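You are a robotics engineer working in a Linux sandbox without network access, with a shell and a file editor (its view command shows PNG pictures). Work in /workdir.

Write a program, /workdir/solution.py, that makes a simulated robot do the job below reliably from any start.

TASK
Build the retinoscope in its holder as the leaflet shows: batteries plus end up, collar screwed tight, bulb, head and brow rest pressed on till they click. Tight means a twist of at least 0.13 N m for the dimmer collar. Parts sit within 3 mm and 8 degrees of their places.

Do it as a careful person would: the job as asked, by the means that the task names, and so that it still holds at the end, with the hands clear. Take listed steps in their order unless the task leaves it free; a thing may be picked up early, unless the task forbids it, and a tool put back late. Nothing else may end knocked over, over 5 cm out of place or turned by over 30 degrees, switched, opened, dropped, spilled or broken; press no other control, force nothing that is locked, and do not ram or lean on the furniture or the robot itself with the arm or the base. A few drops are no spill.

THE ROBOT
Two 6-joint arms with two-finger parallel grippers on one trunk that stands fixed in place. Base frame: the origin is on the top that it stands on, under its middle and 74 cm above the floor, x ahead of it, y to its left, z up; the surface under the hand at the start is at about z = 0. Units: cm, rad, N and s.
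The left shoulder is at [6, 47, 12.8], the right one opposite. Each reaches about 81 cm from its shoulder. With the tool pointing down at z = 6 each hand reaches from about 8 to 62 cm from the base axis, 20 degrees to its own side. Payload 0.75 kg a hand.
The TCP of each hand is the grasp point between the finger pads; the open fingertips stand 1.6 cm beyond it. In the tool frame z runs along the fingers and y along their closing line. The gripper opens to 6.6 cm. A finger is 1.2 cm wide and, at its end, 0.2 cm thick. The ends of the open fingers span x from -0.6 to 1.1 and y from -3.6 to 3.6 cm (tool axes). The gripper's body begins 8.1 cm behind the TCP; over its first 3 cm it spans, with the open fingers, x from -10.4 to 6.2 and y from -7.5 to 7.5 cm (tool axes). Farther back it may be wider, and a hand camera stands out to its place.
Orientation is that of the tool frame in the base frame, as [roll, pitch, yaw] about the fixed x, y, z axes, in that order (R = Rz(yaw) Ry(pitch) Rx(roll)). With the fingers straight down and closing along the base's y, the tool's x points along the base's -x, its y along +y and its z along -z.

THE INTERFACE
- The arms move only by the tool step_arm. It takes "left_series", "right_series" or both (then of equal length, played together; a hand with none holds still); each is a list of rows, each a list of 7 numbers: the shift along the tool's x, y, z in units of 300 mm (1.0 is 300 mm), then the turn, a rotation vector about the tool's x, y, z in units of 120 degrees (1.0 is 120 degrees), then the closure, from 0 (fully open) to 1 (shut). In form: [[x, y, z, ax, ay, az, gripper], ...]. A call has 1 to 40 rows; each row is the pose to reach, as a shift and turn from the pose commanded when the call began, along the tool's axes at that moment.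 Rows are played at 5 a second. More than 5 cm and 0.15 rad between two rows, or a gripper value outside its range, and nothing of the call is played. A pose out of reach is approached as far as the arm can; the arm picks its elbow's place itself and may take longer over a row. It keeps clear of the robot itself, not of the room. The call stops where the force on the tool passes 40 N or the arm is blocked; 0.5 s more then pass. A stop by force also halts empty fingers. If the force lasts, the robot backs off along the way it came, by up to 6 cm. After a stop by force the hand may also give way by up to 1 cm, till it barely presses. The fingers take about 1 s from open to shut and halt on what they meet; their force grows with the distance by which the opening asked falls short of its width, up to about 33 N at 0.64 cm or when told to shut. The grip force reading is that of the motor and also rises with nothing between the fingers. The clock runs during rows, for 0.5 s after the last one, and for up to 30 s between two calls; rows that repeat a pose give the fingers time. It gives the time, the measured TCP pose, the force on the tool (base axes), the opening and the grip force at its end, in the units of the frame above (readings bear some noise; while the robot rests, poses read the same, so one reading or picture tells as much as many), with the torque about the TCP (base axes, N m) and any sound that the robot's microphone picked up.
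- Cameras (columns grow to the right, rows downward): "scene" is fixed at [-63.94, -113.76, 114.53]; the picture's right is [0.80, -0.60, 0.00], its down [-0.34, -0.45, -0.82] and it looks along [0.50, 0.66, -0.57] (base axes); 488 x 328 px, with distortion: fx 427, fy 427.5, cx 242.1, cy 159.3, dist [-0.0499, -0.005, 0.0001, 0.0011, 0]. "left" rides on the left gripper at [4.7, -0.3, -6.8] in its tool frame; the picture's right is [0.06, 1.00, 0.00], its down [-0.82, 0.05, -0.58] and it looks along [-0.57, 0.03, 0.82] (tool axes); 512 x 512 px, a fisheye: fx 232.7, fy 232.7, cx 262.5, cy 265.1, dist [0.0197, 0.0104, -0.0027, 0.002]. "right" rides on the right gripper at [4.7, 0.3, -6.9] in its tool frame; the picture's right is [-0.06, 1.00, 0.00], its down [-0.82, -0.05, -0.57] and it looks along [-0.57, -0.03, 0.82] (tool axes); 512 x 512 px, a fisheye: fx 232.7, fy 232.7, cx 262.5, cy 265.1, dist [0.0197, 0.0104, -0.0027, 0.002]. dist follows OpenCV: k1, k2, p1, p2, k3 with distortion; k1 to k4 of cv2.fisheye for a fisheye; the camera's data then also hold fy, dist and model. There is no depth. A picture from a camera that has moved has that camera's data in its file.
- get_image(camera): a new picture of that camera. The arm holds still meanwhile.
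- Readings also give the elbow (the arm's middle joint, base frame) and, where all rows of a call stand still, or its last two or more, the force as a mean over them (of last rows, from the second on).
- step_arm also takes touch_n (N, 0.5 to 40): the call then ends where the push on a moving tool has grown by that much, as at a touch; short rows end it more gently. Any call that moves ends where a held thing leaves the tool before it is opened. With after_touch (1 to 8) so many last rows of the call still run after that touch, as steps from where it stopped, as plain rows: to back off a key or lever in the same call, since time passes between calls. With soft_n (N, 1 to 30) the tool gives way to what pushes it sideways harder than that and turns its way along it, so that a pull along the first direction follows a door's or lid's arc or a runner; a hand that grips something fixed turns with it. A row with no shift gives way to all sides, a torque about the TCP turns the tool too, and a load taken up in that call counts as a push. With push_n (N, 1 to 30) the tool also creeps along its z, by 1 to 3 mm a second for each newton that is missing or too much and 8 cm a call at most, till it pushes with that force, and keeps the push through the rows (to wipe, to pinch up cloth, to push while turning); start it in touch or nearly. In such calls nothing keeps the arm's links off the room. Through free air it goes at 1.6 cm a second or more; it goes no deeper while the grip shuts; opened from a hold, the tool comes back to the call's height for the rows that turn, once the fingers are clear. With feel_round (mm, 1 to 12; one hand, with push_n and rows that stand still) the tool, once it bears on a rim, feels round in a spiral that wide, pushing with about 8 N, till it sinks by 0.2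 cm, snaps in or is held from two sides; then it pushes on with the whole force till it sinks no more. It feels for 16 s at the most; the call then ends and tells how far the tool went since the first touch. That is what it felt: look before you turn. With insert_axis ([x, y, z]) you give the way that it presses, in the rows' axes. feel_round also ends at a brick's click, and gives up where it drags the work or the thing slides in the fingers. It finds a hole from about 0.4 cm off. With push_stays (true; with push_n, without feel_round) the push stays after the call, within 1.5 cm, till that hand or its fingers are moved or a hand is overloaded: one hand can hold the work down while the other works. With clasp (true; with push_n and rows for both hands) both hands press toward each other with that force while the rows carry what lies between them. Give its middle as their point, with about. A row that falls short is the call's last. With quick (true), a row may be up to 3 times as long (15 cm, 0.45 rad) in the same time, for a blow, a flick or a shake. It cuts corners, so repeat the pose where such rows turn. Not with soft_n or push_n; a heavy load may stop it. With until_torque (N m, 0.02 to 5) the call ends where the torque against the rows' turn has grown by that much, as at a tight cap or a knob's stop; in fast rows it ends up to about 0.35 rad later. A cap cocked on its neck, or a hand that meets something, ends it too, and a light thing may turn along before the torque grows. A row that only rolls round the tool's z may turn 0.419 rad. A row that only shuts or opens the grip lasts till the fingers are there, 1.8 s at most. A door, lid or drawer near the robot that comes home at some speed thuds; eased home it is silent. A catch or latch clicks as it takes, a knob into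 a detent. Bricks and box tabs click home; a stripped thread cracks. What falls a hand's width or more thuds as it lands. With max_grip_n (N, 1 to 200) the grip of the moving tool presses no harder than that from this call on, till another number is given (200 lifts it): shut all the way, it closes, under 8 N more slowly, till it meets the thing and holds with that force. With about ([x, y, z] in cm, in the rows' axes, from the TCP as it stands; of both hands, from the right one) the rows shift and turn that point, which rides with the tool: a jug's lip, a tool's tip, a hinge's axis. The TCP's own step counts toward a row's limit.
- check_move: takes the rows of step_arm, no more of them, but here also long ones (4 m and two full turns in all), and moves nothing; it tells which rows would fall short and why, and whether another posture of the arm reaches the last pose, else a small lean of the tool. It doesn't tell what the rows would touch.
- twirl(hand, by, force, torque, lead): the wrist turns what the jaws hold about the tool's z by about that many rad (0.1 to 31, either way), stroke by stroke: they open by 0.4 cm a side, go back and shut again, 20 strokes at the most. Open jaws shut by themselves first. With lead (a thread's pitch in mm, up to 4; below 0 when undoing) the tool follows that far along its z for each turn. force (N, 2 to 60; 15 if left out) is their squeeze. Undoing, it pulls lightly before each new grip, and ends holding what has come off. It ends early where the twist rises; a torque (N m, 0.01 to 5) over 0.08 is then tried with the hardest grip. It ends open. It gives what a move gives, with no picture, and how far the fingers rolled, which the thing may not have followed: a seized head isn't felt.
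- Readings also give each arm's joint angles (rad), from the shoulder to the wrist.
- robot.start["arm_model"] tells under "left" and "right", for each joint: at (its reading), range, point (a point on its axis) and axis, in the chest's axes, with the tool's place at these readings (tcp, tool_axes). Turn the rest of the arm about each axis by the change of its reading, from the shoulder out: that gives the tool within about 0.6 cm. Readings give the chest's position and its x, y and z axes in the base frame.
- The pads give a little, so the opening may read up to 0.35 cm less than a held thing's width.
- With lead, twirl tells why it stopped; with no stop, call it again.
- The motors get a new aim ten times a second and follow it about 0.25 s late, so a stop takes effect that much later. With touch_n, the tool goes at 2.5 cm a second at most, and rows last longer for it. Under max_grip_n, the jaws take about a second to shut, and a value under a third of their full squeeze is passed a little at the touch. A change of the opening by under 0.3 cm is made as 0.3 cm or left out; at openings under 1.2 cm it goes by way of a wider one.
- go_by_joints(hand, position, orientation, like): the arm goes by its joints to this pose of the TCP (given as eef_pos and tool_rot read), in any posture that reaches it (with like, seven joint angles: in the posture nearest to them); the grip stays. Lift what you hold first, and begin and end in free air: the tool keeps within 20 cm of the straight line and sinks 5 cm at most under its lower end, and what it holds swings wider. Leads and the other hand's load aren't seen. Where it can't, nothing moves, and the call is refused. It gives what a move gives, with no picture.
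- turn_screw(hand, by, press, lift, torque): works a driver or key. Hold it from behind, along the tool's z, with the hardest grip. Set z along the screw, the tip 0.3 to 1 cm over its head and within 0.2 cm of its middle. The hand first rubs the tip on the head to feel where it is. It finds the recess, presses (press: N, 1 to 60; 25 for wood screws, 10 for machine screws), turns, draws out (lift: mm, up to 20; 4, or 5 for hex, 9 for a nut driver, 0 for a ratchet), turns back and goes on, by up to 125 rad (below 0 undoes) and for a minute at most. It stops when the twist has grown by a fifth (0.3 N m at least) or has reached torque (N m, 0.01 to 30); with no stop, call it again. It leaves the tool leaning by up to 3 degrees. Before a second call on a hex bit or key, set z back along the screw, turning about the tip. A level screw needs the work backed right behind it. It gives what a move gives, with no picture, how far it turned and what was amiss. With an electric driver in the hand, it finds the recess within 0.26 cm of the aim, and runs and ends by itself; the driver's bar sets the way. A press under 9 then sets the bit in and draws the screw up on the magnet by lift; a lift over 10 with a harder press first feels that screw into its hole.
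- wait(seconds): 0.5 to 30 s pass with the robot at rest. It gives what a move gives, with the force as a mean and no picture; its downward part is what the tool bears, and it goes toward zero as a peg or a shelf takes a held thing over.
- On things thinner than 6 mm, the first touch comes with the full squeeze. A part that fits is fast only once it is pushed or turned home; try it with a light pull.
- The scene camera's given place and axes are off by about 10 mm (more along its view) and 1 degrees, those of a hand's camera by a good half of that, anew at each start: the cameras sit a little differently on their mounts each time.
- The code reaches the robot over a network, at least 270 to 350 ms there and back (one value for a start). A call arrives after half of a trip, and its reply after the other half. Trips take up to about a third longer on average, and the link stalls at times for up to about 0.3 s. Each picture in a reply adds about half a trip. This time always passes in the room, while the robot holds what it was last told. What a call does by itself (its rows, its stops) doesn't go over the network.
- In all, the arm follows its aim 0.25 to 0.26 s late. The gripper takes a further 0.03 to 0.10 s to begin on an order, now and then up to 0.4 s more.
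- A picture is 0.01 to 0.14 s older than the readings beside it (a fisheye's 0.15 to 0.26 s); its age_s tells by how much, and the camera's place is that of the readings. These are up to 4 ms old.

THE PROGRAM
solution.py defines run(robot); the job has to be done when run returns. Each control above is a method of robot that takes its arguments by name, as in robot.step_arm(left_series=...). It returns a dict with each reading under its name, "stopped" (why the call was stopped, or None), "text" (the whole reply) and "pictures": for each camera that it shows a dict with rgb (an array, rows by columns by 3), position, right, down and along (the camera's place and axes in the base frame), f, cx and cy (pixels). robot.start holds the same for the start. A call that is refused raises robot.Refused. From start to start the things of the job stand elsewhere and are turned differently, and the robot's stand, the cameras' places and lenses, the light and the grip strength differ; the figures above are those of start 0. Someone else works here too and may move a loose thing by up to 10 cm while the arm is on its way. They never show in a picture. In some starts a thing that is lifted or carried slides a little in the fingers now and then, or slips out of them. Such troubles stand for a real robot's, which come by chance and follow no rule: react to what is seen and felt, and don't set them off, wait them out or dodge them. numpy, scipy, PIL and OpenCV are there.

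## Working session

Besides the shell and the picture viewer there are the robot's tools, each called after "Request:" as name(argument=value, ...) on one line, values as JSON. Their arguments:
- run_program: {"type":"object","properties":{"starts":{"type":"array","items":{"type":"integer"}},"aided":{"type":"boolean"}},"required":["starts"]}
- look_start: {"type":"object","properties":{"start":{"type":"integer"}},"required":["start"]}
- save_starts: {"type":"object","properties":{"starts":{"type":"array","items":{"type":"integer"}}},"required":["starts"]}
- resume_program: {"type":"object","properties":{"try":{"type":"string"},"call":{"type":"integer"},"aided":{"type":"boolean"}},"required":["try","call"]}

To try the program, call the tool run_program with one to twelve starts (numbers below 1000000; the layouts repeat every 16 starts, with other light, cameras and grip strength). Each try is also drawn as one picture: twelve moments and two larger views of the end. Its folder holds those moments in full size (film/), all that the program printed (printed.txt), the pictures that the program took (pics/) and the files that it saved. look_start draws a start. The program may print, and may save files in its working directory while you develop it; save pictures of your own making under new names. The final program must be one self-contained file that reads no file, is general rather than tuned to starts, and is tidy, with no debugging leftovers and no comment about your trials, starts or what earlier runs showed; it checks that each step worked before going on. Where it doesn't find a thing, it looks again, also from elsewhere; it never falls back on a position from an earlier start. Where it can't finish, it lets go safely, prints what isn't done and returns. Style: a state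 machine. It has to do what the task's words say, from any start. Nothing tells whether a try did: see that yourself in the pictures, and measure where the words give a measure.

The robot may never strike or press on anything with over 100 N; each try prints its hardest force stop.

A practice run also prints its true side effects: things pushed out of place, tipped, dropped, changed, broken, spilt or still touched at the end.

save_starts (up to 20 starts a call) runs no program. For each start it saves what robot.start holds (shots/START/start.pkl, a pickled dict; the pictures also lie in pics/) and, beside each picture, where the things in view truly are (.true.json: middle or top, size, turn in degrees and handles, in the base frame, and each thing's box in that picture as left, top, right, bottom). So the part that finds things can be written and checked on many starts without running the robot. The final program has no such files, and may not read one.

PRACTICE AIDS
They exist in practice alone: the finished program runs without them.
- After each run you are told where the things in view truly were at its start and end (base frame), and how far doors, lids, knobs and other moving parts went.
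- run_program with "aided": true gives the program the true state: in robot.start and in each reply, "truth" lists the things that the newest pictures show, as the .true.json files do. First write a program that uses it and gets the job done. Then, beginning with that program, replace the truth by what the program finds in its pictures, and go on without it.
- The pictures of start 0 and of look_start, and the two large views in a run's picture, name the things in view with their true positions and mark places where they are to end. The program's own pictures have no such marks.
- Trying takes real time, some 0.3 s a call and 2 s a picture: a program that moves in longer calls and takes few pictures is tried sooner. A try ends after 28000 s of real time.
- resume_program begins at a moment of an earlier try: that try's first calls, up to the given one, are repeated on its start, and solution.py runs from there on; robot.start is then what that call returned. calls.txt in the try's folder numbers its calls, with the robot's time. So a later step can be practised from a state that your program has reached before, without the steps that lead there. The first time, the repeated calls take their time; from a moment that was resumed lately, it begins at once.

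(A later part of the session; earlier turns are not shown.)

```bash
cd /workdir; cat src/a_head.py src/b_shapes.py
```

```text
import numpy as np
import cv2
from scipy.spatial import ConvexHull
from scipy.spatial.transform import Rotation

EX, EY, EZ = np.eye(3)


# ---------------------------------------------------------------- geometry

def unit(v):
    v = np.asarray(v, float)
    return v / (np.linalg.norm(v, axis=-1, keepdims=True) + 1e-12)


def cross(a, b):
    return a[..., [1, 2, 0]] * b[..., [2, 0, 1]] - a[..., [2, 0, 1]] * b[..., [1, 2, 0]]


def turn(vector):
    return cv2.Rodrigues(np.array(vector, float))[0]


def turn_vector(R):
    return Rotation.from_matrix(R).as_rotvec()


def about(axis, degrees):
    return turn(unit(axis) * np.radians(degrees))


def angle(a, b):
    return np.degrees(np.arccos(np.clip(unit(a) @ unit(b), -1, 1)))


def heading_of(v):
    return np.degrees(np.arctan2(v[1], v[0]))


def wrap(degrees, period=360):
    return (degrees + period / 2) % period - period / 2


def swing(a, b):
    """The shortest rotation that takes direction a to direction b."""
    return about(cross(a, b) + 1e-9 * EX, angle(a, b))


def pose(p=(0, 0, 0), R=np.eye(3)):
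    T = np.eye(4)
    T[:3, :3], T[:3, 3] = R, p
    return T


def inv(T):
    return pose(-T[:3, :3].T @ T[:3, 3], T[:3, :3].T)


def carry(T, points):
    return np.asarray(points) @ T[:3, :3].T + T[:3, 3]


def shifted(T, d):
    return pose(T[:3, 3] + d, T[:3, :3])


def turned(T, R, point):
    """T turned by R about a point."""
    return pose(point + R @ (T[:3, 3] - point), R @ T[:3, :3])


def gap(A, B):
    """Distance (cm) and angle (degrees) between two poses."""
    return (np.linalg.norm(A[:3, 3] - B[:3, 3]),
            np.degrees(np.linalg.norm(turn_vector(A[:3, :3].T @ B[:3, :3]))))


def blend(A, B, s):
    w = turn_vector(A[:3, :3].T @ B[:3, :3])
    return pose(A[:3, 3] + s * (B[:3, 3] - A[:3, 3]), A[:3, :3] @ turn(s * w))


def tool_axes(heading, lean=0.0):
    """Fingers down, the camera looking toward heading, the fingers leaning that way."""
    return about(EZ, heading) @ about(EY, 180 - lean)


# ---------------------------------------------------------------- shapes

def circle(r, n=28):
    a = (np.arange(n) + 0.5) * 2 * np.pi / n
    return r * (1 + (np.pi / n) ** 2 / 3) * np.c_[np.cos(a), np.sin(a)]


def hexagon(flats):
    a = np.radians(30 + 60 * np.arange(6))
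    return flats / np.sqrt(3) * np.c_[np.cos(a), np.sin(a)]


def oblong(w, d, r=0.0, r_left=None):
    """A rectangle with rounded corners; those at -x may have a radius of their own."""
    points = []
    for k, (sx, sy) in enumerate(((1, 1), (-1, 1), (-1, -1), (1, -1))):
        c = r if sx > 0 or r_left is None else r_left
        a = np.radians(90 * k + np.linspace(0, 90, 5 if c else 1))
        points.append(np.c_[sx * (w / 2 - c) + c * np.cos(a), sy * (d / 2 - c) + c * np.sin(a)])
    return np.vstack(points)


def layer(outline, z):
    return np.c_[outline, np.full(len(outline), float(z))]


def prism(outline, z0, z1):
    return np.vstack([layer(outline, z0), layer(outline, z1)])


def disc(r, z0, z1):
    return prism(circle(r, 28 if r > 0.7 else 16), z0, z1)


class Solid:
    """A convex piece of a thing, with the paint of its faces and points along its edges."""

    def __init__(self, points, paint, top=None, spacing=0.3, exact=True):
        self.exact = exact
        hull = ConvexHull(points)
        self.corners, self.triangles = hull.points[hull.vertices], hull.points[hull.simplices]
        planes, face = np.unique(hull.equations.round(5), axis=0, return_inverse=True)
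        self.normals, self.offsets = planes[:, :3], -planes[:, 3]
        self.paints = np.array([PAINT[top if top and n[2] > 0.95 else paint] for n in self.normals])
        self.middle = self.corners.mean(0)
        self.radius = np.linalg.norm(self.corners - self.middle, axis=1).max()
        edges = []
        for i, (corners, others) in enumerate(zip(hull.simplices, hull.neighbors)):
            for k, j in enumerate(others):
                if i < j and self.normals[face[i]] @ self.normals[face[j]] < 0.9999:
                    a, b = hull.points[np.delete(corners, k)]
                    length = np.linalg.norm(b - a)
                    n = max(1, round(length / spacing))
                    edges += [np.r_[a + (b - a) * (m + 0.5) / n, unit(b - a), length / n, face[i], face[j]]
                              for m in range(n) if length > 0.04]
        edges = np.array(edges)
        self.points, self.tangents, self.lengths = edges[:, :3], edges[:, 3:6], edges[:, 6]
        self.sides = edges[:, 7:].astype(int)
        self.painted = self.paints[self.sides[:, 0]] != self.paints[self.sides[:, 1]]

    def outline(self, eye):
        """Which edge points can show as edges from eye."""
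        front = (self.normals @ eye > self.offsets)[self.sides]
        return (front[:, 0] != front[:, 1]) | (front[:, 0] & self.painted)

    def cast(self, eye, rays):
        """The rays that hit, how far along, and the paint there."""
        to = self.middle - eye
        near = np.flatnonzero((rays @ to) ** 2 > to @ to - self.radius ** 2)
        rate = rays[near] @ self.normals.T
        t = (self.offsets - self.normals @ eye) / np.where(abs(rate) < 1e-9, 1e-9, rate)
        entry = np.where(rate <= -1e-9, t, -np.inf)
        face, t_in = entry.argmax(1), entry.max(1)
        hit = (t_in < np.where(rate > -1e-9, t, np.inf).min(1)) & (t_in > 0)
        return near[hit], t_in[hit], self.paints[face[hit]]

    def distance(self, points):
        """About how far the points lie outside."""
        return (points @ self.normals.T - self.offsets).max(-1)

    def skin(self, spacing):
        """Points all over the surface."""
        n = int(3 * self.radius / spacing) + 2
        shares = np.array([(i, j, n - i - j) for i in range(n + 1) for j in range(n + 1 - i)]) / n
        points = np.vstack([self.corners, (shares @ self.triangles).reshape(-1, 3)])
        return np.vstack([self.corners, points[np.unique(np.round(points / spacing), axis=0, return_index=True)[1]]])


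class Body:
    """A rigid thing: its solids and where it is believed to be."""

    def __init__(self, kind, T=None, solids=None):
        self.kind, self.T = kind, T
        self.solids = SHAPES[kind] if solids is None else solids
        self.corners = np.vstack([s.corners for s in self.solids])
        self.middle = (self.corners.min(0) + self.corners.max(0)) / 2
        self.radius = np.linalg.norm(self.corners - self.middle, axis=1).max()

    @property
    def centre(self):
        return carry(self.T, self.middle)

    @property
    def axis(self):
        return self.T[:3, 2]

    def distance(self, points, within=3.0):
        """How far the points lie outside, as far as that is less than within."""
        distance = np.full(len(points), float(within))
        near = np.flatnonzero(((points - self.centre) ** 2).sum(1) < (self.radius + within) ** 2)
        local = carry(inv(self.T), points[near])
        for s in self.solids:
            close = ((local > s.corners.min(0) - within) & (local < s.corners.max(0) + within)).all(1)
            distance[near[close]] = np.minimum(distance[near[close]], s.distance(local[close]))
        return distance


# The span of each paint in log brightness, log red/green and log blue/green, against the table's colour.
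COLOURS = {
    'room': [(-3.0, 1.0), (-2.0, 2.0), (-2.0, 2.0)],
    'table': [(-0.9, 0.3), (-0.025, 0.015), (-0.02, 0.015)],
    'wood': [(-0.7, 0.45), (0.10, 0.2), (-0.33, -0.16)],
    'rim': [(-1.5, -0.4), (0.05, 0.2), (-0.38, -0.1)],
    'teal': [(-1.1, -0.2), (-0.4, -0.14), (0.10, 0.22)],
    'slate': [(-1.8, -0.7), (-0.5, -0.25), (0.13, 0.25)],
    'hole': [(-3.0, -1.1), (-0.35, 0.1), (-0.1, 0.3)],
    'chrome': [(-2.2, 0.7), (-0.02, 0.17), (-0.26, 0.08)],
    'green': [(-2.0, -0.1), (-0.9, -0.25), (-0.65, -0.15)],
    'yellow': [(-1.2, 0.3), (0.18, 0.42), (-1.4, -0.55)],
    'white': [(-0.5, 0.7), (0.02, 0.09), (-0.04, 0.04)],
    'blue': [(-2.0, 0.0), (-0.7, -0.15), (0.35, 0.85)],
    'red': [(-1.4, 0.0), (0.42, 1.2), (-0.25, 0.05)],
    'black': [(-2.7, -0.75), (-0.02, 0.09), (-0.08, 0.08)],
    'brass': [(-1.2, 0.35), (0.16, 0.42), (-1.1, -0.45)],
    'glass': [(-0.3, 0.4), (0.05, 0.15), (-0.25, -0.05)],
    'grey': [(-0.9, 0.25), (0.0, 0.04), (0.035, 0.09)],
    'steel': [(-0.9, 0.4), (0.01, 0.06), (-0.02, 0.05)],
    'hand': [(-3.0, -0.8), (-0.1, 0.15), (-0.15, 0.15)],
}
PAINT = {name: i for i, name in enumerate(COLOURS)}
SPANS = np.array(list(COLOURS.values()), np.float32)
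DARK = SPANS[:, 0, 1] < -0.6


def on_face(points, y, z):
    """Points made along z, set on the face that looks along y."""
    return np.c_[points[:, 0], y + np.sign(y) * points[:, 2], z + points[:, 1]]


def at(points, x, y):
    return points + [x, y, 0]


def softened(w, d, r, r_left, z0, z1, bevel):
    inner = oblong(w - 2 * bevel, d - 2 * bevel, r - bevel, r_left - bevel)
    return np.vstack([prism(inner, z0, z1), prism(oblong(w, d, r, r_left), z0 + bevel, z1 - bevel)])


def seat_ring(r, x, y):
    return [Solid(at(disc(r + 0.29, 0.8, 1.15), x, y), 'steel'), Solid(at(disc(r, 1.15, 1.155), x, y), 'wood')]


SHAPES = {
    'holder': [Solid(prism(oblong(11.97, 10.97, 1.2), 0.05, 1.05), 'slate', 'teal', 0.5),
               Solid(disc(2.72, 1.05, 3.4), 'slate', 'teal'),
               Solid(prism(hexagon(3.27), 3.4, 3.405), 'hole')],
    'board': [Solid(prism(oblong(19, 19, 1.0), 0, 0.8), 'rim', 'wood', 0.6),
              *seat_ring(1.95, -6, 6), *seat_ring(1.4, 0, 0), *seat_ring(1.4, 6, 0),
              Solid(at(disc(0.8, 0.8, 1.6), -6, 0), 'steel'), Solid(at(disc(0.73, 0.8, 1.7), -6, -6), 'steel'),
              Solid(at(disc(0.55, 0.8, 2.8), 6, 6), 'steel'),
              Solid(at(prism(oblong(1.6, 1.0), 0.8, 1.4), 5.5, -6), 'steel')],
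    'handle': [Solid(prism(hexagon(3.18), 0, 2.1), 'chrome'), Solid(disc(1.6, 2.1, 9.8), 'chrome'),
               Solid(disc(1.55, 9.8, 10.8), 'chrome'), Solid(disc(1.38, 10.8, 10.805), 'hole')],
    'battery': [Solid(disc(1.3, 0.06, 3.4), 'green'), Solid(disc(1.29, 3.4, 4.8), 'yellow', 'white'),
                Solid(disc(1.25, 0, 0.06), 'white'), Solid(disc(0.3, 4.8, 5.0), 'white')],
    'collar': [Solid(disc(1.92, 0, 0.9), 'black'), Solid(disc(1.92, 0.9, 1.2), 'red'),
               Solid(np.vstack([disc(1.6, 1.2, 1.3), layer(circle(0.85), 1.45)]), 'chrome'),
               Solid(disc(0.85, 1.45, 3.0), 'chrome'), Solid(disc(1.6, -0.005, 0), 'red', exact=False)],
    'bulb': [Solid(disc(0.33, 0, 1.0), 'brass'), Solid(disc(0.58, 1.0, 2.4), 'brass'),
             Solid(np.vstack([disc(0.35, 2.4, 2.9), layer(circle(0.17, 16), 3.2)]), 'glass')],
    'sleeve': [Solid(disc(1.4, 0, 3.0), 'blue'), Solid(disc(1.0, 3.0, 3.005), 'hole'), Solid(disc(1.0, -0.005, 0), 'hole')],
    'head': [Solid(disc(0.89, 0, 1.45), 'chrome'), Solid(disc(1.22, 1.45, 2.5), 'black'),
             Solid(prism(oblong(3.0, 2.36, 0.6), 2.5, 6.1), 'black'),
             Solid(prism(oblong(2.8, 2.18, 0.6), 6.1, 6.8), 'black'), Solid(prism(oblong(1.2, 0.6), 6.8, 6.805), 'hole'),
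             Solid(on_face(disc(0.5, 0, 0.05), 1.2, 4.9), 'chrome'),
             Solid(on_face(disc(1.0, 0, 0.1), -1.2, 4.9), 'chrome')],
    'brow rest': [Solid(prism(oblong(1.1, 0.5), 0, 0.6), 'steel'),
                  Solid(softened(4.4, 1.4, 0.6, 0.3, 0.6, 1.8, 0.12), 'grey')],
}


def block(x, y, z):
    return np.array([[a, b, c] for a in x for b in y for c in z], float)


# In the tool frame; a finger's y counts from its pad.
FINGER_TIP = np.vstack([block((-0.17, 0.89), (0, 0.02), (1.6,)), block((-1.52, 1.82), (0.28, 1.97), (-3,))])
FINGER_ROOT = np.vstack([FINGER_TIP[4:], block((-2.3, 2.4), (0.35, 2.8), (-4.8,)), block((-2.3, 2.4), (0.35, 3.0), (-8.1,))])
FINGERS = {side: [Solid(FINGER_TIP * [1, side, 1], 'hand', spacing=0.15), Solid(FINGER_ROOT * [1, side, 1], 'hand', exact=False)]
           for side in (1, -1)}
PALM = [Solid(block((-2.4, 2.4), (-7.5, 7.5), (-11.5, -8.1)), 'hand'),
        Solid(block((-3.2, 3.2), (-3.6, 3.6), (-23.0, -11.5)), 'hand'),
        Solid(np.vstack([block((-10.4, -6.5), (-2.3, 2.3), (-13.0, -10.3)), block((-8.2,), (-2.3, 2.3), (-8.6,)),
                         block((-3.0,), (-2.3, 2.3), (-14.5, -12.0))]), 'hand')]
LENS_BLOCK = Solid(block((2.4, 6.2), (-1.2, 1.2), (-9.5, -6.8)), 'hand')
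SHAPES['mast'] = [Solid(disc(4.5, 0, 5.0), 'hand'),
                  Solid(np.vstack([layer(circle(3.5, 12), 5.0), layer(circle(3.5, 12), 11.0)]), 'hand'),
                  Solid(np.vstack([layer(circle(1.8, 12), 10.0), at(layer(circle(1.8, 12), 60.0), -18, 0)]), 'hand')]
SHAPES['leaflet'] = [Solid(np.vstack([block((39.5, 70), (0,), (0,)), block((34.5, 70), (y,), (0,)), block((57, 70), (0,), (27,)),
                                      block((52, 70), (y,), (27,))]), 'room', spacing=9) for y in (-28, 28)]
```

```bash
cd /workdir; cat src/c_sight.py
```

```text
# ---------------------------------------------------------------- sight

GAMMA = 2.2


def tones(rgb):
    logs = np.log(np.maximum(rgb, 0) + 12)
    return np.stack([np.log((rgb.mean(-1) + 12) / 162), logs[..., 0] - logs[..., 1], logs[..., 2] - logs[..., 1]], -1)


def match(tone, spans, slack):
    """From 0 to 1, how well tones lie within a paint's spans."""
    beyond = np.maximum(np.maximum(spans[..., 0] - tone, tone - spans[..., 1]), 0) / np.float32(slack)
    return np.exp(-0.5 * (beyond * beyond).sum(-1))


class View:
    """A picture of a hand's fisheye and the pose T of that camera."""

    def __init__(self, picture):
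        self.f = np.array([picture['f'], picture['fy']], float)
        self.c = np.array([picture['cx'], picture['cy']], float)
        self.k = np.array(picture['dist'], float)
        axes = Rotation.from_matrix(np.array([picture['right'], picture['down'], picture['along']]).T)
        self.read = pose(picture['position'], axes.as_matrix())
        self.T = self.read.copy()
        self.rgb = cv2.GaussianBlur(picture['rgb'].astype(np.float32) ** GAMMA, (0, 0), 0.7) ** (1 / GAMMA)
        self.angles = np.linspace(0, 1.7, 1000)
        self.radii = self.bend(self.angles)
        self.blockers = []
        self.balance()

    def balance(self):
        """Scale the colours so that the table is a middle grey."""
        spots = np.mgrid[0:40:0.7, -38:38:0.7, 0:1].reshape(3, -1).T
        pixels = self.project(spots)
        colours = self.sample(self.rgb, pixels[self.inside(pixels)][None])[0]
        tone = tones(colours)
        plain = (tone[:, 0] > -0.9) & (abs(tone[:, 1] + 0.05) < 0.1) & (abs(tone[:, 2]) < 0.085)
        if plain.sum() > 30:
            self.rgb *= 150 / np.median(colours[plain], axis=0)

    def bend(self, a):
        b = a * a
        return a * (1 + b * (self.k[0] + b * (self.k[1] + b * (self.k[2] + b * self.k[3]))))

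    def lens(self, X):
        r = np.hypot(X[..., 0], X[..., 1]) + 1e-9
        return self.c + self.f * X[..., :2] * (self.bend(np.minimum(np.arctan2(r, X[..., 2]), 1.7)) / r)[..., None]

    def project(self, points):
        return self.lens((points - self.T[:3, 3]) @ self.T[:3, :3])

    def rays(self, pixels):
        m = (pixels - self.c) / self.f
        r = np.linalg.norm(m, axis=-1) + 1e-9
        a = np.interp(r, self.radii, self.angles)
        return np.concatenate([m * (np.sin(a) / r)[..., None], np.cos(a)[..., None]], -1) @ self.T[:3, :3].T

    @property
    def centre(self):
        return self.T[:3, 3]

    def faces(self, body):
        to = body.centre - self.centre
        return to @ self.T[:3, 2] > 0.4 * np.linalg.norm(to) - body.radius

    def inside(self, pixels, margin=6):
        size = np.array(self.rgb.shape[1::-1])
        return ((pixels > margin) & (pixels < size - 1 - margin)).all(-1) & \
            (np.linalg.norm(pixels - size / 2, axis=-1) < 0.5 * size[0] - margin)

    def sample(self, image, pixels):
        grid = pixels.astype(np.float32).reshape(-1, pixels.shape[-2], 2)
        return cv2.remap(image, grid, None, cv2.INTER_LINEAR, borderMode=cv2.BORDER_REPLICATE).reshape(
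            pixels.shape[:-1] + image.shape[2:])

    def cast(self, rays, bodies):
        """Depth, paint and the index of the body that each ray meets first."""
        eye = self.T[:3, 3]
        depth = eye[2] / np.maximum(-rays[:, 2], 1e-6)
        spot = eye + rays * depth[:, None]
        paint = np.where((spot[:, 0] > -4) & (spot[:, 0] < 42) & (abs(spot[:, 1]) < 38), PAINT['table'], PAINT['room'])
        owner = np.full(len(rays), -1)
        for i, body in enumerate(bodies):
            to = body.centre - eye
            near = np.flatnonzero((rays @ to) ** 2 > to @ to - body.radius ** 2)
            if len(near):
                local_eye, local = carry(inv(body.T), eye), rays[near] @ body.T[:3, :3]
                for solid in body.solids:
                    hit, t, colour = solid.cast(local_eye, local)
                    front = t < depth[near[hit]] + 0.5 * (owner[near[hit]] < 0) * t
                    hit = near[hit[front]]
                    depth[hit], paint[hit], owner[hit] = t[front], colour[front], i
        return depth, paint, owner


class Edges:
    """The edges of one body that a view should show, and where it does show them."""

    def __init__(self, view, body, scene):
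        self.view, self.body = view, body
        eye = view.T[:3, 3]
        local_eye = carry(inv(body.T), eye)
        picks = [(s, s.outline(local_eye) & s.exact) for s in body.solids]
        points, tangents, lengths = (np.concatenate([getattr(s, name)[keep] for s, keep in picks])
                                     for name in ('points', 'tangents', 'lengths'))
        pixels = view.project(carry(body.T, points))
        along = (view.project(carry(body.T, points + 0.01 * tangents)) - pixels) * 100
        normals = unit(along)[:, ::-1] * [1, -1]
        keep = view.inside(pixels)
        points, pixels, normals = points[keep], pixels[keep], normals[keep]
        weights = np.minimum(np.linalg.norm(along, axis=1) * lengths / 5, 1.5)[keep]
        rays = view.rays(pixels + np.array([0, -1.0, 1.0, -3.5, 3.5])[:, None, None] * normals)
        depth, paint, owner = (a.reshape(5, -1) for a in view.cast(rays.reshape(-1, 3), scene))
        distance = np.linalg.norm(carry(body.T, points) - eye, axis=1)
        keep = (depth[0] > distance - 0.08) | (owner[0] < 0)
        keep &= (paint[1] != paint[2]) & (owner[1:3] == scene.index(body)).any(0)
        if body.kind != 'finger':
            keep &= ((paint != PAINT['hand']) | (depth > distance + 0.5) & ~DARK[paint[1:3]].all(0)).all(0)
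        self.points, self.pixels, self.normals = points[keep], pixels[keep], normals[keep]
        self.paints, self.weights = paint[1:3, keep], weights[keep]
        self.own = owner[1:3, keep] == scene.index(body)
        self.found = self.trust = None

    def profiles(self, reach):
        """Offsets along the normals, and how well each looks like the edge that is wanted."""
        offsets = np.arange(-reach - 3, reach + 3.1, 0.5)
        line = self.pixels[:, None] + offsets[None, :, None] * self.normals[:, None]
        side = self.normals[:, None, ::-1] * [1.2, -1.2]
        colours = sum(self.view.sample(self.view.rgb, line + k * side) for k in (-1, 0, 1)) / 3
        light = (colours / 150) ** GAMMA
        slope = np.linalg.norm(light[:, 7:-5] - light[:, 5:-7], axis=-1)
        contrast = np.linalg.norm(colours[:, 7:-5] - colours[:, 5:-7], axis=-1)
        tone, look = tones(colours), 1.0
        for paints, own, part in zip(self.paints, self.own, (tone[:, 1:-11], tone[:, 11:-1])):
            floor = np.where(own, 0.05, 0.3)[:, None]
            look = look * (floor + (1 - floor) * match(part, SPANS[paints][:, None], (0.3, 0.08, 0.09)))
        return offsets[6:-6], slope, look * contrast / (contrast + 12)

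    def search(self, reach, slide=False):
        """Pick the best edge on each normal; with slide, first shift them all together."""
        if not len(self.points):
            self.found, self.trust = self.pixels, self.weights
            return
        offsets, slope, strength = self.profiles(reach)
        expected, spread = np.zeros(len(slope)), reach / 2
        if slide:
            shifts = np.mgrid[-reach:reach + 1, -reach:reach + 1].reshape(2, -1).T
            shifts = shifts[np.linalg.norm(shifts, axis=1) <= reach]
            index = np.round((shifts @ self.normals.T + reach) * 2).astype(int)
            total = strength[np.arange(len(slope)), index] @ self.weights
            total *= 1 - 0.15 * (np.linalg.norm(shifts, axis=1) / reach) ** 2
            expected, spread = self.normals @ shifts[total.argmax()], max(2.0, reach / 4)
        peaks = (slope[:, 1:-1] >= slope[:, :-2]) & (slope[:, 1:-1] > slope[:, 2:])
        merit = peaks * strength[:, 1:-1] * np.exp(-0.5 * ((offsets[1:-1] - expected[:, None]) / spread) ** 2)
        rows, best = np.arange(len(slope)), merit.argmax(1) + 1
        a, b, c = slope[rows, best - 1], slope[rows, best], slope[rows, best + 1]
        offset = offsets[best] + 0.25 * np.clip((c - a) / np.maximum(2 * b - a - c, 1e-6), -1, 1)
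        self.found = self.pixels + offset[:, None] * self.normals
        self.trust = strength[rows, best] * (merit.max(1) > 0)

    def misses(self):
        return ((self.view.project(carry(self.body.T, self.points)) - self.found) * self.normals).sum(1)

    def linearise(self):
        """The points, their misses in pixels, and how these grow with a shift of the points."""
        world = carry(self.body.T, self.points)
        pixels = self.view.project(world + 1e-3 * np.eye(4, 3)[:, None])
        misses = ((pixels - self.found) * self.normals).sum(-1)
        return world, misses[3], (misses[:3] - misses[3]).T * 1e3

    def agreement(self):
        """The amount of edge that was found in place, and the amount that was looked for."""
        return (self.weights * self.trust * np.exp(-0.5 * (self.misses() / 0.9) ** 2)).sum(), self.weights.sum()


class Belief:
    """Unknowns that a fit may change, how uncertain they are, and how they move bodies and views."""

    def __init__(self, doubt):
        self.doubt, self.firmness = doubt, np.linalg.inv(doubt)
        self.moved, self.links = np.zeros(len(doubt)), {}

    def link(self, things, point, basis):
        """The unknowns shift these things and turn them about point, as basis tells."""
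        self.links.update({thing: (np.array(point, float), basis) for thing in things})
        return self

    def step(self, d):
        for thing, (point, basis) in self.links.items():
            motion = basis @ d
            thing.T = shifted(turned(thing.T, turn(motion[3:]), point), motion[:3])
            point += motion[:3]
        self.moved += d


def loose(things, shift, tilt, point=None):
    """The belief that these things may be off as one, by about so many cm and degrees."""
    spread = np.r_[np.broadcast_to(shift, 3), np.radians(np.broadcast_to(tilt, 3))]
    return Belief(np.diag(spread ** 2)).link(things, things[0].centre if point is None else point, np.eye(6))


def fit(views, bodies, scene, beliefs, reaches=(8, 4, 2)):
    """Change the beliefs till the bodies' edges lie on those in the views."""
    ends = np.cumsum([len(b.moved) for b in beliefs])
    slots = [slice(end - len(b.moved), end) for end, b in zip(ends, beliefs)]
    pairs = []
    for view in views:
        for body in bodies + view.blockers:
            links = [(s, sign, *b.links[thing]) for s, b in zip(slots, beliefs) for thing, sign in ((body, 1), (view, -1))
                     if thing in b.links and not (body in b.links and view in b.links and b.links[body][1] is b.links[view][1])]
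            if links and view.faces(body):
                pairs.append((view, body, links))
    for reach in reaches:
        groups = [(Edges(view, body, scene + view.blockers), links) for view, body, links in pairs]
        groups = [(g, links) for g, links in groups if len(g.points) > 2]
        for g, _ in groups:
            g.search(reach, slide=reach > 4)
        for tolerance in (reach, reach / 2, max(reach / 4, 0.7), max(reach / 5, 0.5)):
            H, pull = np.zeros((ends[-1], ends[-1])), np.zeros(ends[-1])
            for s, b in zip(slots, beliefs):
                H[s, s], pull[s] = b.firmness, b.firmness @ b.moved
            for g, links in groups:
                world, miss, slope = g.linearise()
                w = g.weights * g.trust / (1 + (miss / tolerance) ** 2) / (1 + tolerance ** 2 / 4)
                terms = [(s, sign * np.c_[slope, cross(world - point, slope)] @ basis) for s, sign, point, basis in links]
                for s, J in terms:
                    pull[s] += J.T @ (w * miss)
                    for s2, J2 in terms:
                        H[s, s2] += J.T @ (w[:, None] * J2)
            doubt = np.linalg.inv(H)
            for s, b in zip(slots, beliefs):
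                b.step(-doubt[s] @ pull)
                b.doubt = doubt[s, s]
    return [g for g, _ in groups]


def promise(view, body, scene, reach=3):
    """How much of the body's outline the view shows near its place, less a share of what it does not show."""
    edges = Edges(view, body, scene + view.blockers)
    if not len(edges.points):
        return 0.0
    offsets, _, strength = edges.profiles(reach)
    return ((strength * np.exp(-0.5 * (offsets / reach) ** 2)).max(1) - 0.2) @ edges.weights


def support(groups):
    """The amount of edge that a fit found in place, and its share of what was looked for."""
    found, wanted = np.sum([g.agreement() for g in groups] + [(0, 1e-6)], axis=0)
    return found, found / wanted


def fingers_at(T, width):
    return [Body('finger', T @ pose([0, side * width / 2, 0]), solids) for side, solids in FINGERS.items()]


def find_mount(pictures, widths, nominal):
    """Where a hand's camera truly sits in its tool frame, from the outlines of the fingertips."""
    aloft, views, tries = pose([500, 0, 100]), [View(p) for p in pictures], []
    for x, y, z in np.vstack([np.zeros(3), block((-0.7, 0.7), (-0.3, 0.3), (-0.8, 0.8))]):
        for view, width in zip(views, widths):
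            view.T, view.blockers = aloft @ shifted(nominal, [x, y, z]), fingers_at(aloft, width)
        groups = fit(views, [], [], [loose(views, 0.7, 0.45)], (24, 12, 6, 4, 3, 2))
        tries.append((support(groups)[0], inv(aloft) @ views[0].T))
    return max(tries, key=lambda t: t[0])[1]
```

```bash
cd /workdir; cat src/d_hand.py src/e_plan.py
```

```text
# ---------------------------------------------------------------- arms

UPPER, FORE, HAND, OPEN = np.array([6.0, 0, 30]), 30.0, 19.97, 6.6
CROOK = np.arctan2(UPPER[0], UPPER[2])
GIVE = np.array([13, 6.3, 5.3, 27, 11, 0]) * 1e-3       # rad that a joint trails for each N m
DRAG = np.array([[0.07, 0.9, 0.85, 0.06, 0.17, 0],      # N m of friction, turning forward and back
                 [0.07, 1.8, 1.1, 0.06, 0.17, 0]])
FLAWS = np.r_[[0.03] * 6, 0.3, 0.25, 0.15, [0.005] * 3, [0.1] * 3, [0.004] * 3, 0.002, 0.005, 0.015, 0.015]


def dearth(value, least, ample):
    """A cost that is 0 where value is ample, 1 where it is the least allowed, and endless below that."""
    return np.where(value < least, np.inf, np.maximum((ample - value) / (ample - least), 0) ** 2)


def nudged(T, motion):
    return pose(T[:3, 3] + motion[:3], turn(motion[3:]) @ T[:3, :3])


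class Hand:
    """One arm: its kinematics, the learnt errors of its readings, and what it holds."""

    def __init__(self, robot, name):
        self.robot, self.name = robot, name
        model = robot.start['arm_model'][name]
        joints = [0, 1, 3, 4, 5, 6]
        self.shoulder = np.array(model['point'][1]) + robot.start['chest position']
        self.signs = np.ones(6) if name == 'right' else np.array([-1, 1, 1, -1, 1, -1.0])
        self.limits = np.array(model['range'])[joints]
        self.flaws, self.doubt = np.zeros(len(FLAWS)), np.diag(FLAWS ** 2)
        self.closure, self.load, self.hold = 0.0, None, None
        self.note(robot.start)
        self.nominal = inv(self.reading) @ View(robot.start['pictures'][name]).read
        self.mount = self.nominal

    def note(self, reply):
        """Take in the readings of a reply."""
        def value(key):
            return np.array(reply[f'{self.name}_{key}'], float)
        self.reading = pose(value('eef_pos'), Rotation.from_euler('xyz', value('tool_rot')).as_matrix())
        self.q = value('joint angles')[[0, 1, 3, 4, 5, 6]] * self.signs
        self.width, self.torque = float(value('gripper_width')), value('ft_torque')
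        self.force = value('mean force' if f'{self.name}_mean force' in reply else 'contact_force')
        self.update()

    def update(self):
        self.T = self.true(self.reading, self.q)
        if self.load:
            self.load.T = self.T @ self.hold

    def chain(self, q):
        """The joints' axes, a point on each, and the tool's pose."""
        A = turn(EZ * q[0])
        B, C = A @ turn(EY * q[1]), A @ turn(EY * (q[1] + q[2]))
        D = C @ turn(EZ * q[3])
        E = D @ turn(EY * q[4])
        elbow = self.shoulder + B @ UPPER
        wrist = elbow + FORE * C[:, 2]
        return (np.array([EZ, A[:, 1], A[:, 1], C[:, 2], D[:, 1], E[:, 2]]),
                np.array([self.shoulder, self.shoulder, elbow, wrist, wrist, wrist]),
                pose(wrist + HAND * E[:, 2], E @ turn(EZ * q[5])))

    def jacobian(self, q):
        axes, points, T = self.chain(q)
        return np.c_[cross(axes, T[:3, 3] - points), axes].T

    def solve(self, T):
        """The joint angles for poses as read, with the wrist bent forward; out of reach the elbow is straight."""
        w = T[..., :3, 3] - HAND * T[..., :3, 2] - self.shoulder
        upper, span = np.linalg.norm(UPPER), np.linalg.norm(w, axis=-1)
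        bend = np.arccos(np.clip((span ** 2 - upper ** 2 - FORE ** 2) / (2 * upper * FORE), -1, 1))
        rise = np.arccos(w[..., 2] / span) - np.arctan2(FORE * np.sin(bend), upper + FORE * np.cos(bend))
        waist = np.arctan2(w[..., 1], w[..., 0])
        x, y, z = np.moveaxis(T[..., :3, :3], -2, 0)
        c, s = np.cos(waist)[..., None], np.sin(waist)[..., None]
        x, y = c * x + s * y, c * y - s * x
        c, s = np.cos(rise + bend)[..., None], np.sin(rise + bend)[..., None]
        x, z = c * x - s * z, c * z + s * x
        return np.stack([waist, rise - CROOK, bend + CROOK, np.arctan2(y[..., 2], x[..., 2]),
                         np.arccos(np.clip(z[..., 2], -1, 1)), np.arctan2(z[..., 1], -z[..., 0])], -1)

    def strain(self, T):
        """How awkward poses are: near the end of the reach, a straight wrist or a joint's stop."""
        q = self.solve(T) - self.flaws[:6]
        room = np.minimum(q - self.limits[:, 0], self.limits[:, 1] - q).min(-1)
        return dearth(q[..., 2] - CROOK, 0.3, 0.65) + dearth(q[..., 4], 0.3, 0.65) + dearth(room, 0.12, 0.4) \
            + dearth(-abs(q[..., 3]), -2.3, -1.5)

    def flaw_basis(self, q):
        """How each kind of error in the arm shifts and turns the tool."""
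        axes, points, T = self.chain(q)
        p, R, none = T[:3, 3], T[:3, :3], np.zeros((3, 3))
        J = np.c_[cross(axes, p - points), axes].T
        centres = np.array([(points[1] + points[2]) / 2, (points[2] + points[3]) / 2, points[3] + R @ [-1, 0, 6]])
        sag = [0.08 * cross(-EZ, axes[j]) @ (centres[min(j, 3) - 1:] - points[j]).sum(0) for j in (1, 2, 3, 4)]
        return np.block([[J[:3], R, none, np.eye(3), cross(np.eye(3), p - self.shoulder).T, J[:3, 1:5] * sag],
                         [J[3:], none, R, none, np.eye(3), J[3:, 1:5] * sag]])

    def true(self, reading, q):
        return nudged(reading, self.flaw_basis(q) @ self.flaws)

    def joints(self, T):
        """The joint angles that truly bring the tool to T."""
        q = self.solve(T)
        for _ in range(3):
            q = self.solve(nudged(T, -self.flaw_basis(q) @ self.flaws))
        return q

    def lag(self):
        """How far each joint's aim is ahead of it, from the motors' torques."""
        axes, points, _ = self.chain(self.q)
        torques = np.r_[cross(axes[:3], points[3] - points[:3]) @ self.force / 100, axes[3:] @ self.torque]
        return -GIVE * torques

    def rows(self, path, ahead=True):
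        """Rows that lead the joints along a path, each aim ahead of its joint by what friction takes."""
        start = self.solve(self.reading)
        lag, trail, rows = self.lag(), start.copy(), []
        aim = nudged(self.reading, self.jacobian(start) @ lag)
        for q in path:
            if ahead:
                lag = np.where(q > trail + 0.0015, np.maximum(lag, GIVE * DRAG[0]), lag)
                lag = np.where(q < trail - 0.0015, np.minimum(lag, -GIVE * DRAG[1]), lag)
                trail = np.clip(trail, q - 0.0015, q + 0.0015)
            D = inv(aim) @ nudged(self.chain(q)[2], self.jacobian(q) @ lag)
            rows.append(np.r_[D[:3, 3] / 30, turn_vector(D[:3, :3]) / np.radians(120), self.closure].tolist())
        return rows

    def call(self, rows, **options):
        reply = self.robot.step_arm(**{self.name + '_series': rows}, **options)
        self.note(reply)
        return reply

    def follow(self, path, rest=2, ahead=True, **options):
        """Go along a path of joint angles, and rest for some rows."""
        path = list(path) + [path[-1]] * rest
        while True:
            reply, path = self.call(self.rows(path[:40], ahead), **options), path[40:]
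            if reply['stopped'] or not path:
                return reply

    def line(self, T, step=2.0):
        """The joint angles along a straight move."""
        length, twist = gap(self.T, T)
        count = int(max(length / step, twist / (2.5 * step))) + 1
        return [self.joints(blend(self.T, T, (k + 1) / count)) for k in range(count)]

    def sweep(self, q0, q1, step=2.8):
        """The joint angles along a move by the joints, easing in and out."""
        poses = [self.chain(q0 + (q1 - q0) * s)[2] for s in np.linspace(0, 1, 9)]
        rate = max(max(d / step, a / (2.2 * step)) for d, a in map(gap, poses, poses[1:])) * 8
        count = int(max(rate, abs(q1 - q0).max() / 0.15)) + 1
        shares = np.cumsum([0.5] + [1] * (count - 1) + [0.5]) / count
        return [q0 + (q1 - q0) * s for s in shares]

    def move(self, T, step=2.0, **options):
        return self.follow(self.line(T, step), **options)

    def glide(self, T, step=0.25, **options):
        """Go on the way the hand was going, so that friction stays as it is and the move comes out exact."""
        return self.move(T, step, ahead=False, **options)

    def approach(self, T, back, point, within=0.07):
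        """Come to T against the direction back, till that point of the tool is on the line of approach."""
        for start in (1.9, 1.5, 1.5, 1.5):
            self.move(shifted(T, (start + 0.7) * back), 0.9, rest=0)
            for share in (start, 0.9, 0.4, 0):
                self.glide(shifted(T, share * back), 0.3, rest=1)
            if np.linalg.norm(cross(carry(self.T, point) - carry(T, point), back)) < within:
                break
            within += 0.015

    def grip(self, width, force=200, rest=1):
        self.closure = float(np.clip(1 - width / OPEN, 0, 1))
        return self.call([[0] * 6 + [self.closure]] * (1 + rest), max_grip_n=force)

    def picture(self):
        return self.robot.get_image(camera=self.name)['pictures'][self.name]

    def view(self, picture):
        view = View(picture)
        self.reading = view.read @ inv(self.nominal)
        self.update()
        view.T, view.blockers = self.T @ self.mount, fingers_at(self.T, self.width)
        view.hand, view.tool, view.basis = self, self.T, self.flaw_basis(self.q)
        return view


# ---------------------------------------------------------------- planning

# Where pads may bear on a part: from and to along its axis, and its width across y and x (one for a round place).
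GRIPS = {'handle': [(5.0, 10.8, (3.2,))], 'battery': [(2.0, 4.8, (2.6,))], 'sleeve': [(0.0, 3.0, (2.8,))],
         'collar': [(1.5, 3.0, (1.7,)), (0.0, 1.2, (3.84,))], 'bulb': [(1.0, 2.4, (1.16,))],
         'head': [(3.0, 6.8, (2.45, 3.0))], 'brow rest': [(0.7, 1.7, (1.4, 4.4))]}
FOLDS = {'handle': 6, 'head': 1, 'brow rest': 1}
# How a part can rest on the table, as turns about its x and y.
RESTS = {'handle': [(0, 0), (0, 90)], 'battery': [(0, 0), (90, 0)], 'sleeve': [(0, 0), (90, 0)],
         'collar': [(0, 0), (120, 0), (180, 0)], 'bulb': [(90, 0)],
         'head': [(0, 0), (92, 0), (-90, 0), (0, 90), (0, -90), (180, 0)], 'brow rest': [(90, 0), (-90, 0), (180, 0)]}
STAGES = [(28, -3), (29, -14), (30, 8), (27, -25), (8, -4)]
PLAY, HOVER, REGRASP, STUCK = 1.3, 6.0, 2.5, 60.0

FINGER_SKIN = np.vstack([FINGERS[1][0].skin(0.55), FINGERS[1][1].skin(1.3)])
BULK_SKIN = np.vstack([s.skin(spacing) for s, spacing in zip(PALM + [LENS_BLOCK], (1.7, 2.4, 1.7, 1.3))])
TIP_SKIN = FINGER_SKIN[FINGER_SKIN[:, 2] > -0.5]
BULK_CORNERS = np.vstack([s.corners for s in PALM + [LENS_BLOCK]])


def finger_points(widths, points=FINGER_SKIN):
    right = points + np.asarray(widths, float)[:, None, None] * EY / 2
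    return np.concatenate([right, right * [1, -1, 1]], 1)


def spread(poses, points):
    return points @ np.swapaxes(poses[..., :3, :3], -1, -2) + poses[..., None, :3, 3]


def raised(poses, height):
    poses = poses.copy()
    poses[..., 2, 3] += height
    return poses


def room_for(points, bodies, within=3.0):
    """For each set of points, how far it stays from the table and the bodies."""
    flat = points.reshape(-1, 3)
    return np.min([flat[:, 2]] + [b.distance(flat, within) for b in bodies], axis=0).reshape(points.shape[:-1]).min(-1)


def above_table(tools, widths):
    tips = spread(tools, finger_points(widths, FINGER_TIP[:4]))
    return (tips[..., 2].min(-1) > 0.05) & (spread(tools, BULK_CORNERS)[..., 2].min(-1) > 0.6)


def arm_points(hand, q):
    """Points along the middle of the upper arm and the forearm."""
    _, (shoulder, _, elbow, wrist, _, _), _ = hand.chain(q)
    s = np.linspace(0, 1, 9)[:, None]
    return np.vstack([shoulder + s * (elbow - shoulder), elbow + s * (wrist - elbow)])


def twins(kind, T):
    """The poses in which the part looks as it does at T."""
    count = FOLDS.get(kind, 24)
    poses = [T @ pose(R=about(EZ, 360 * k / count)) for k in range(count)]
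    return np.array(poses + [P @ pose([0, 0, 3], about(EX, 180)) for P in poses if kind == 'sleeve'])


def resting(kind, R, x, y, floor=0.0):
    """The part turned by R, with its middle over x, y, standing on floor."""
    body = Body(kind)
    middle = R @ body.middle
    return pose([x - middle[0], y - middle[1], floor - (body.corners @ R[2]).min()], R)


def grasps(kind, T):
    """Tool poses in the part's frame that pinch it from above as it is at T, with their widths and costs."""
    upright = abs(T[2, 2]) > 0.9
    level = heading_of(T[2]) if abs(T[2, 2]) < 0.998 else 0.0
    poses, spans, costs = [np.zeros((0, 4, 4))], [], []
    for low, high, widths in GRIPS[kind]:
        heights = np.r_[np.linspace(high - 0.2, max(low + 0.3, high - 2.1), 4), [low + 0.8] * (high - low > 5)]
        depths = (0.3, 0.75, 1.1) if upright else (0.3, 0.7, 1.0, 1.15, 1.28, 1.4)
        height, depth = (a.reshape(-1, 1) for a in np.meshgrid(heights, depths))
        line = np.arange(low, high, 0.05)[:, None] * EZ
        for k, heading in enumerate(level + np.arange(0, 360, 15) if len(widths) == 1 else (0, 90, 180, 270)):
            for lean in range(-180, 180, 10 if upright else 5):
                R = tool_axes(heading, lean)
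                if abs(T[2, :3] @ R[:, 1]) < (0.15 if len(widths) == 1 else 0.4) and T[2, :3] @ R[:, 2] < -0.62:
                    places = height * EZ - 0.33 * R[:, 0] - depth * R[:, 2]
                    x, _, z = np.moveaxis((line - places[:, None]) @ R, -1, 0)
                    contact = 0.05 * ((z < 1.55) & (z > -1.0) & (abs(x - 0.33) < 0.48 + 0.25 * (1.6 - z))).sum(1)
                    poses.append(np.array([pose(p, R) for p in places]))
                    spans += [widths[k % len(widths)]] * len(places)
                    costs += list(1.5 * dearth(contact, 0.5, 1.9) + 0.2 * depth[:, 0])
    keep = np.isfinite(costs)
    return np.concatenate(poses)[keep], np.array(spans)[keep], np.array(costs)[keep]


class Leg:
    """One carry of a part by one hand: the grasps and goals that there are, and the best of them."""

    def __init__(self, hand, kind, start, choices, goals, entry, others):
        self.hand, self.kind, self.start, self.goals, self.others = hand, kind, start, goals, others
        self.final = entry > 0
        poses, widths, costs = choices
        picks = start @ poses
        costs = costs + hand.strain(picks) + hand.strain(raised(picks, 4)) / 2 + 1.5 * (1 + picks[:, 2, 2])
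        keep = np.isfinite(costs + hand.strain(picks @ pose([0, 0, -HOVER]))) & above_table(picks, widths)
        self.poses, self.widths = poses[keep], widths[keep]
        places = goals @ self.poses[:, None]
        self.costs = costs[keep, None] + hand.strain(places) + hand.strain(raised(places, entry + 2.5)) / 2
        self.costs += 4 * (1 + places[..., 2, 2]) + 0.6 * self.final * dearth(-places[..., 2, 0], -1.1, 0.3)
        self.costs[(abs(places[..., 2, 1]) > 0.2) | (places[..., 2, 2] > -0.3)] = np.inf
        self.cost = self.costs.min(initial=np.inf)

    def ends(self, grasps, goals):
        return np.concatenate([self.start @ self.poses[grasps], self.goals[goals] @ self.poses[grasps]])

    def tip_cost(self, grasps, goals):
        """What it costs that the fingertips come close to the part's own steps or to other things."""
        widths, tools = self.widths[grasps], self.ends(grasps, goals)
        own = spread(self.poses[grasps], finger_points(widths + 0.5, TIP_SKIN))
        own = Body(self.kind, pose()).distance(own.reshape(-1, 3), 0.3).reshape(len(grasps), -1).min(1)
        points = np.concatenate([finger_points(widths + play, TIP_SKIN) for play in (0, PLAY)], 1)
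        room = room_for(spread(tools, np.tile(points, (2, 1, 1))), self.others, 0.3).reshape(2, -1)
        return dearth(own, 0.1, 0.24) + dearth(room[0], 0.05, 0.3), dearth(room[1], 0.05, 0.3)

    def hand_cost(self, grasps, goals):
        """What it costs that the rest of the hand and the arm come close to things, at the two ends and near them."""
        costs = []
        for tool, backs in zip(self.ends(grasps, goals), ((1.5, 3.5, HOVER), ())):
            fingers, arm = finger_points(self.widths[grasps] + PLAY)[0], arm_points(self.hand, self.hand.solve(tool))
            way = np.array([raised(tool, 1.5), raised(tool, 4)] + [tool @ pose([0, 0, -back]) for back in backs])
            own = np.linalg.norm(carry(tool, PALM[2].corners)[:, None] - arm[9:], axis=-1).min()
            costs.append(dearth(room_for(carry(tool, fingers[fingers[:, 2] < -0.5]), self.others, 0.6), 0.15, 0.6)
                         + dearth(room_for(carry(tool, BULK_SKIN), self.others, 1.6), 0.6, 1.6)
                         + dearth(room_for(spread(way, np.vstack([fingers, BULK_SKIN])), self.others, 0.6).min(), 0.1, 0.6)
                         + dearth(min(own, room_for(arm[3:], self.others, 7)), 4, 6))
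        return costs

    def choose(self, bound):
        """Try the cheapest grasps against the things around, till the best one is known or costs more than bound."""
        picked, placed = np.zeros(len(self.costs), int), np.zeros(self.costs.shape, int)
        for _ in range(120):
            if not self.cost < bound:
                break
            goals = self.costs.argmin(1)
            best = self.costs[np.arange(len(goals)), goals]
            order = np.argsort(best)[:(best < bound).sum()]
            level = placed[order, goals[order]]
            if level[0] == 2:
                self.grasp, self.width, self.goal = self.poses[order[0]], self.widths[order[0]], self.goals[goals[order[0]]]
                return self.cost
            batch, test = (order[:1], self.hand_cost) if level[0] else (order[level == 0][:250], self.tip_cost)
            at_start, at_goal = test(batch, goals[batch])
            self.costs[batch] += np.where(picked[batch] <= level[0], at_start, 0)[:, None]
            self.costs[batch, goals[batch]] += at_goal
            picked[batch], placed[batch, goals[batch]] = np.maximum(picked[batch], level[0] + 1), level[0] + 1
            if level[0] and not np.isfinite(at_start):
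                self.costs[(abs(self.poses - self.poses[batch]).max((1, 2)) < 0.5)
                           & (abs(self.poses - self.poses[batch])[:, :3, :3].max((1, 2)) < 0.01)] = np.inf
            elif not level[0]:
                self.costs[batch[np.isinf(at_goal)]] = np.inf
                self.costs[batch] += np.where(placed[batch] == 0, at_goal[:, None], 0)
                placed[batch] = np.maximum(placed[batch], 1)
            self.cost = self.costs.min()
        return np.inf


def cheapest(legs, bound=STUCK):
    best = None
    for leg in sorted(legs, key=lambda leg: leg.cost):
        if leg.choose(bound) < bound:
            best, bound = leg, leg.cost
    return best


def stagings(part, others):
    """Sets of poses in which the part could be put down on the bare table, to be taken anew."""
    spots = [(x, y) for x, y in STAGES if
             min(b.distance(np.array([[x, y, 0.5]]), 9)[0] for b in others) > part.radius + 1.5][:3]
    for rx, ry in RESTS[part.kind]:
        R = about(EX, rx) @ about(EY, ry)
        if angle(R[:, 2], EZ) < angle(part.axis, EZ) + 25 or part.kind in ('bulb', 'brow rest') and rx < 180:
            for x, y in spots:
                for yaw in range(0, 360, 30 if rx or ry or part.kind in FOLDS else 360):
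                    yield twins(part.kind, resting(part.kind, about(EZ, yaw) @ R, x, y))


def plan(hands, part, goals, entry, others):
    """The next leg on the part's way to one of the goals: straight there, or to the table for a better grasp."""
    choices = grasps(part.kind, part.T)
    direct = cheapest([Leg(h, part.kind, part.T, choices, goals, entry, others) for h in hands])
    best, bound = direct, direct.cost if direct else STUCK + angle(part.axis, EZ)
    if bound < REGRASP + 1.5:
        return best
    options, known = [], {}
    for stage in stagings(part, others):
        firsts = [Leg(h, part.kind, part.T, choices, stage, 0, others) for h in hands]
        if np.isfinite(min(leg.cost for leg in firsts)):
            attitude = tuple(stage[0][2, :3].round(2))
            if attitude not in known:
                known[attitude] = grasps(part.kind, stage[0])
            seconds = [Leg(h, part.kind, stage[0], known[attitude], goals, entry, others) for h in hands]
            stuck = STUCK + angle(stage[0][:3, 2], EZ)
            options.append((min(leg.cost for leg in firsts) / 2 + min(stuck, *(leg.cost for leg in seconds)),
                            len(options), firsts, seconds, stuck))
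    tried = 0
    for least, _, firsts, seconds, stuck in sorted(options):
        if least + REGRASP > bound or best is not None and tried > 5:
            break
        first = cheapest(firsts)
        if first:
            second, tried = cheapest(seconds), tried + 1
            total = REGRASP + first.cost / 2 + (second.cost if second else stuck)
            if total < bound:
                best, bound, first.then = first, total, second
    return best
```

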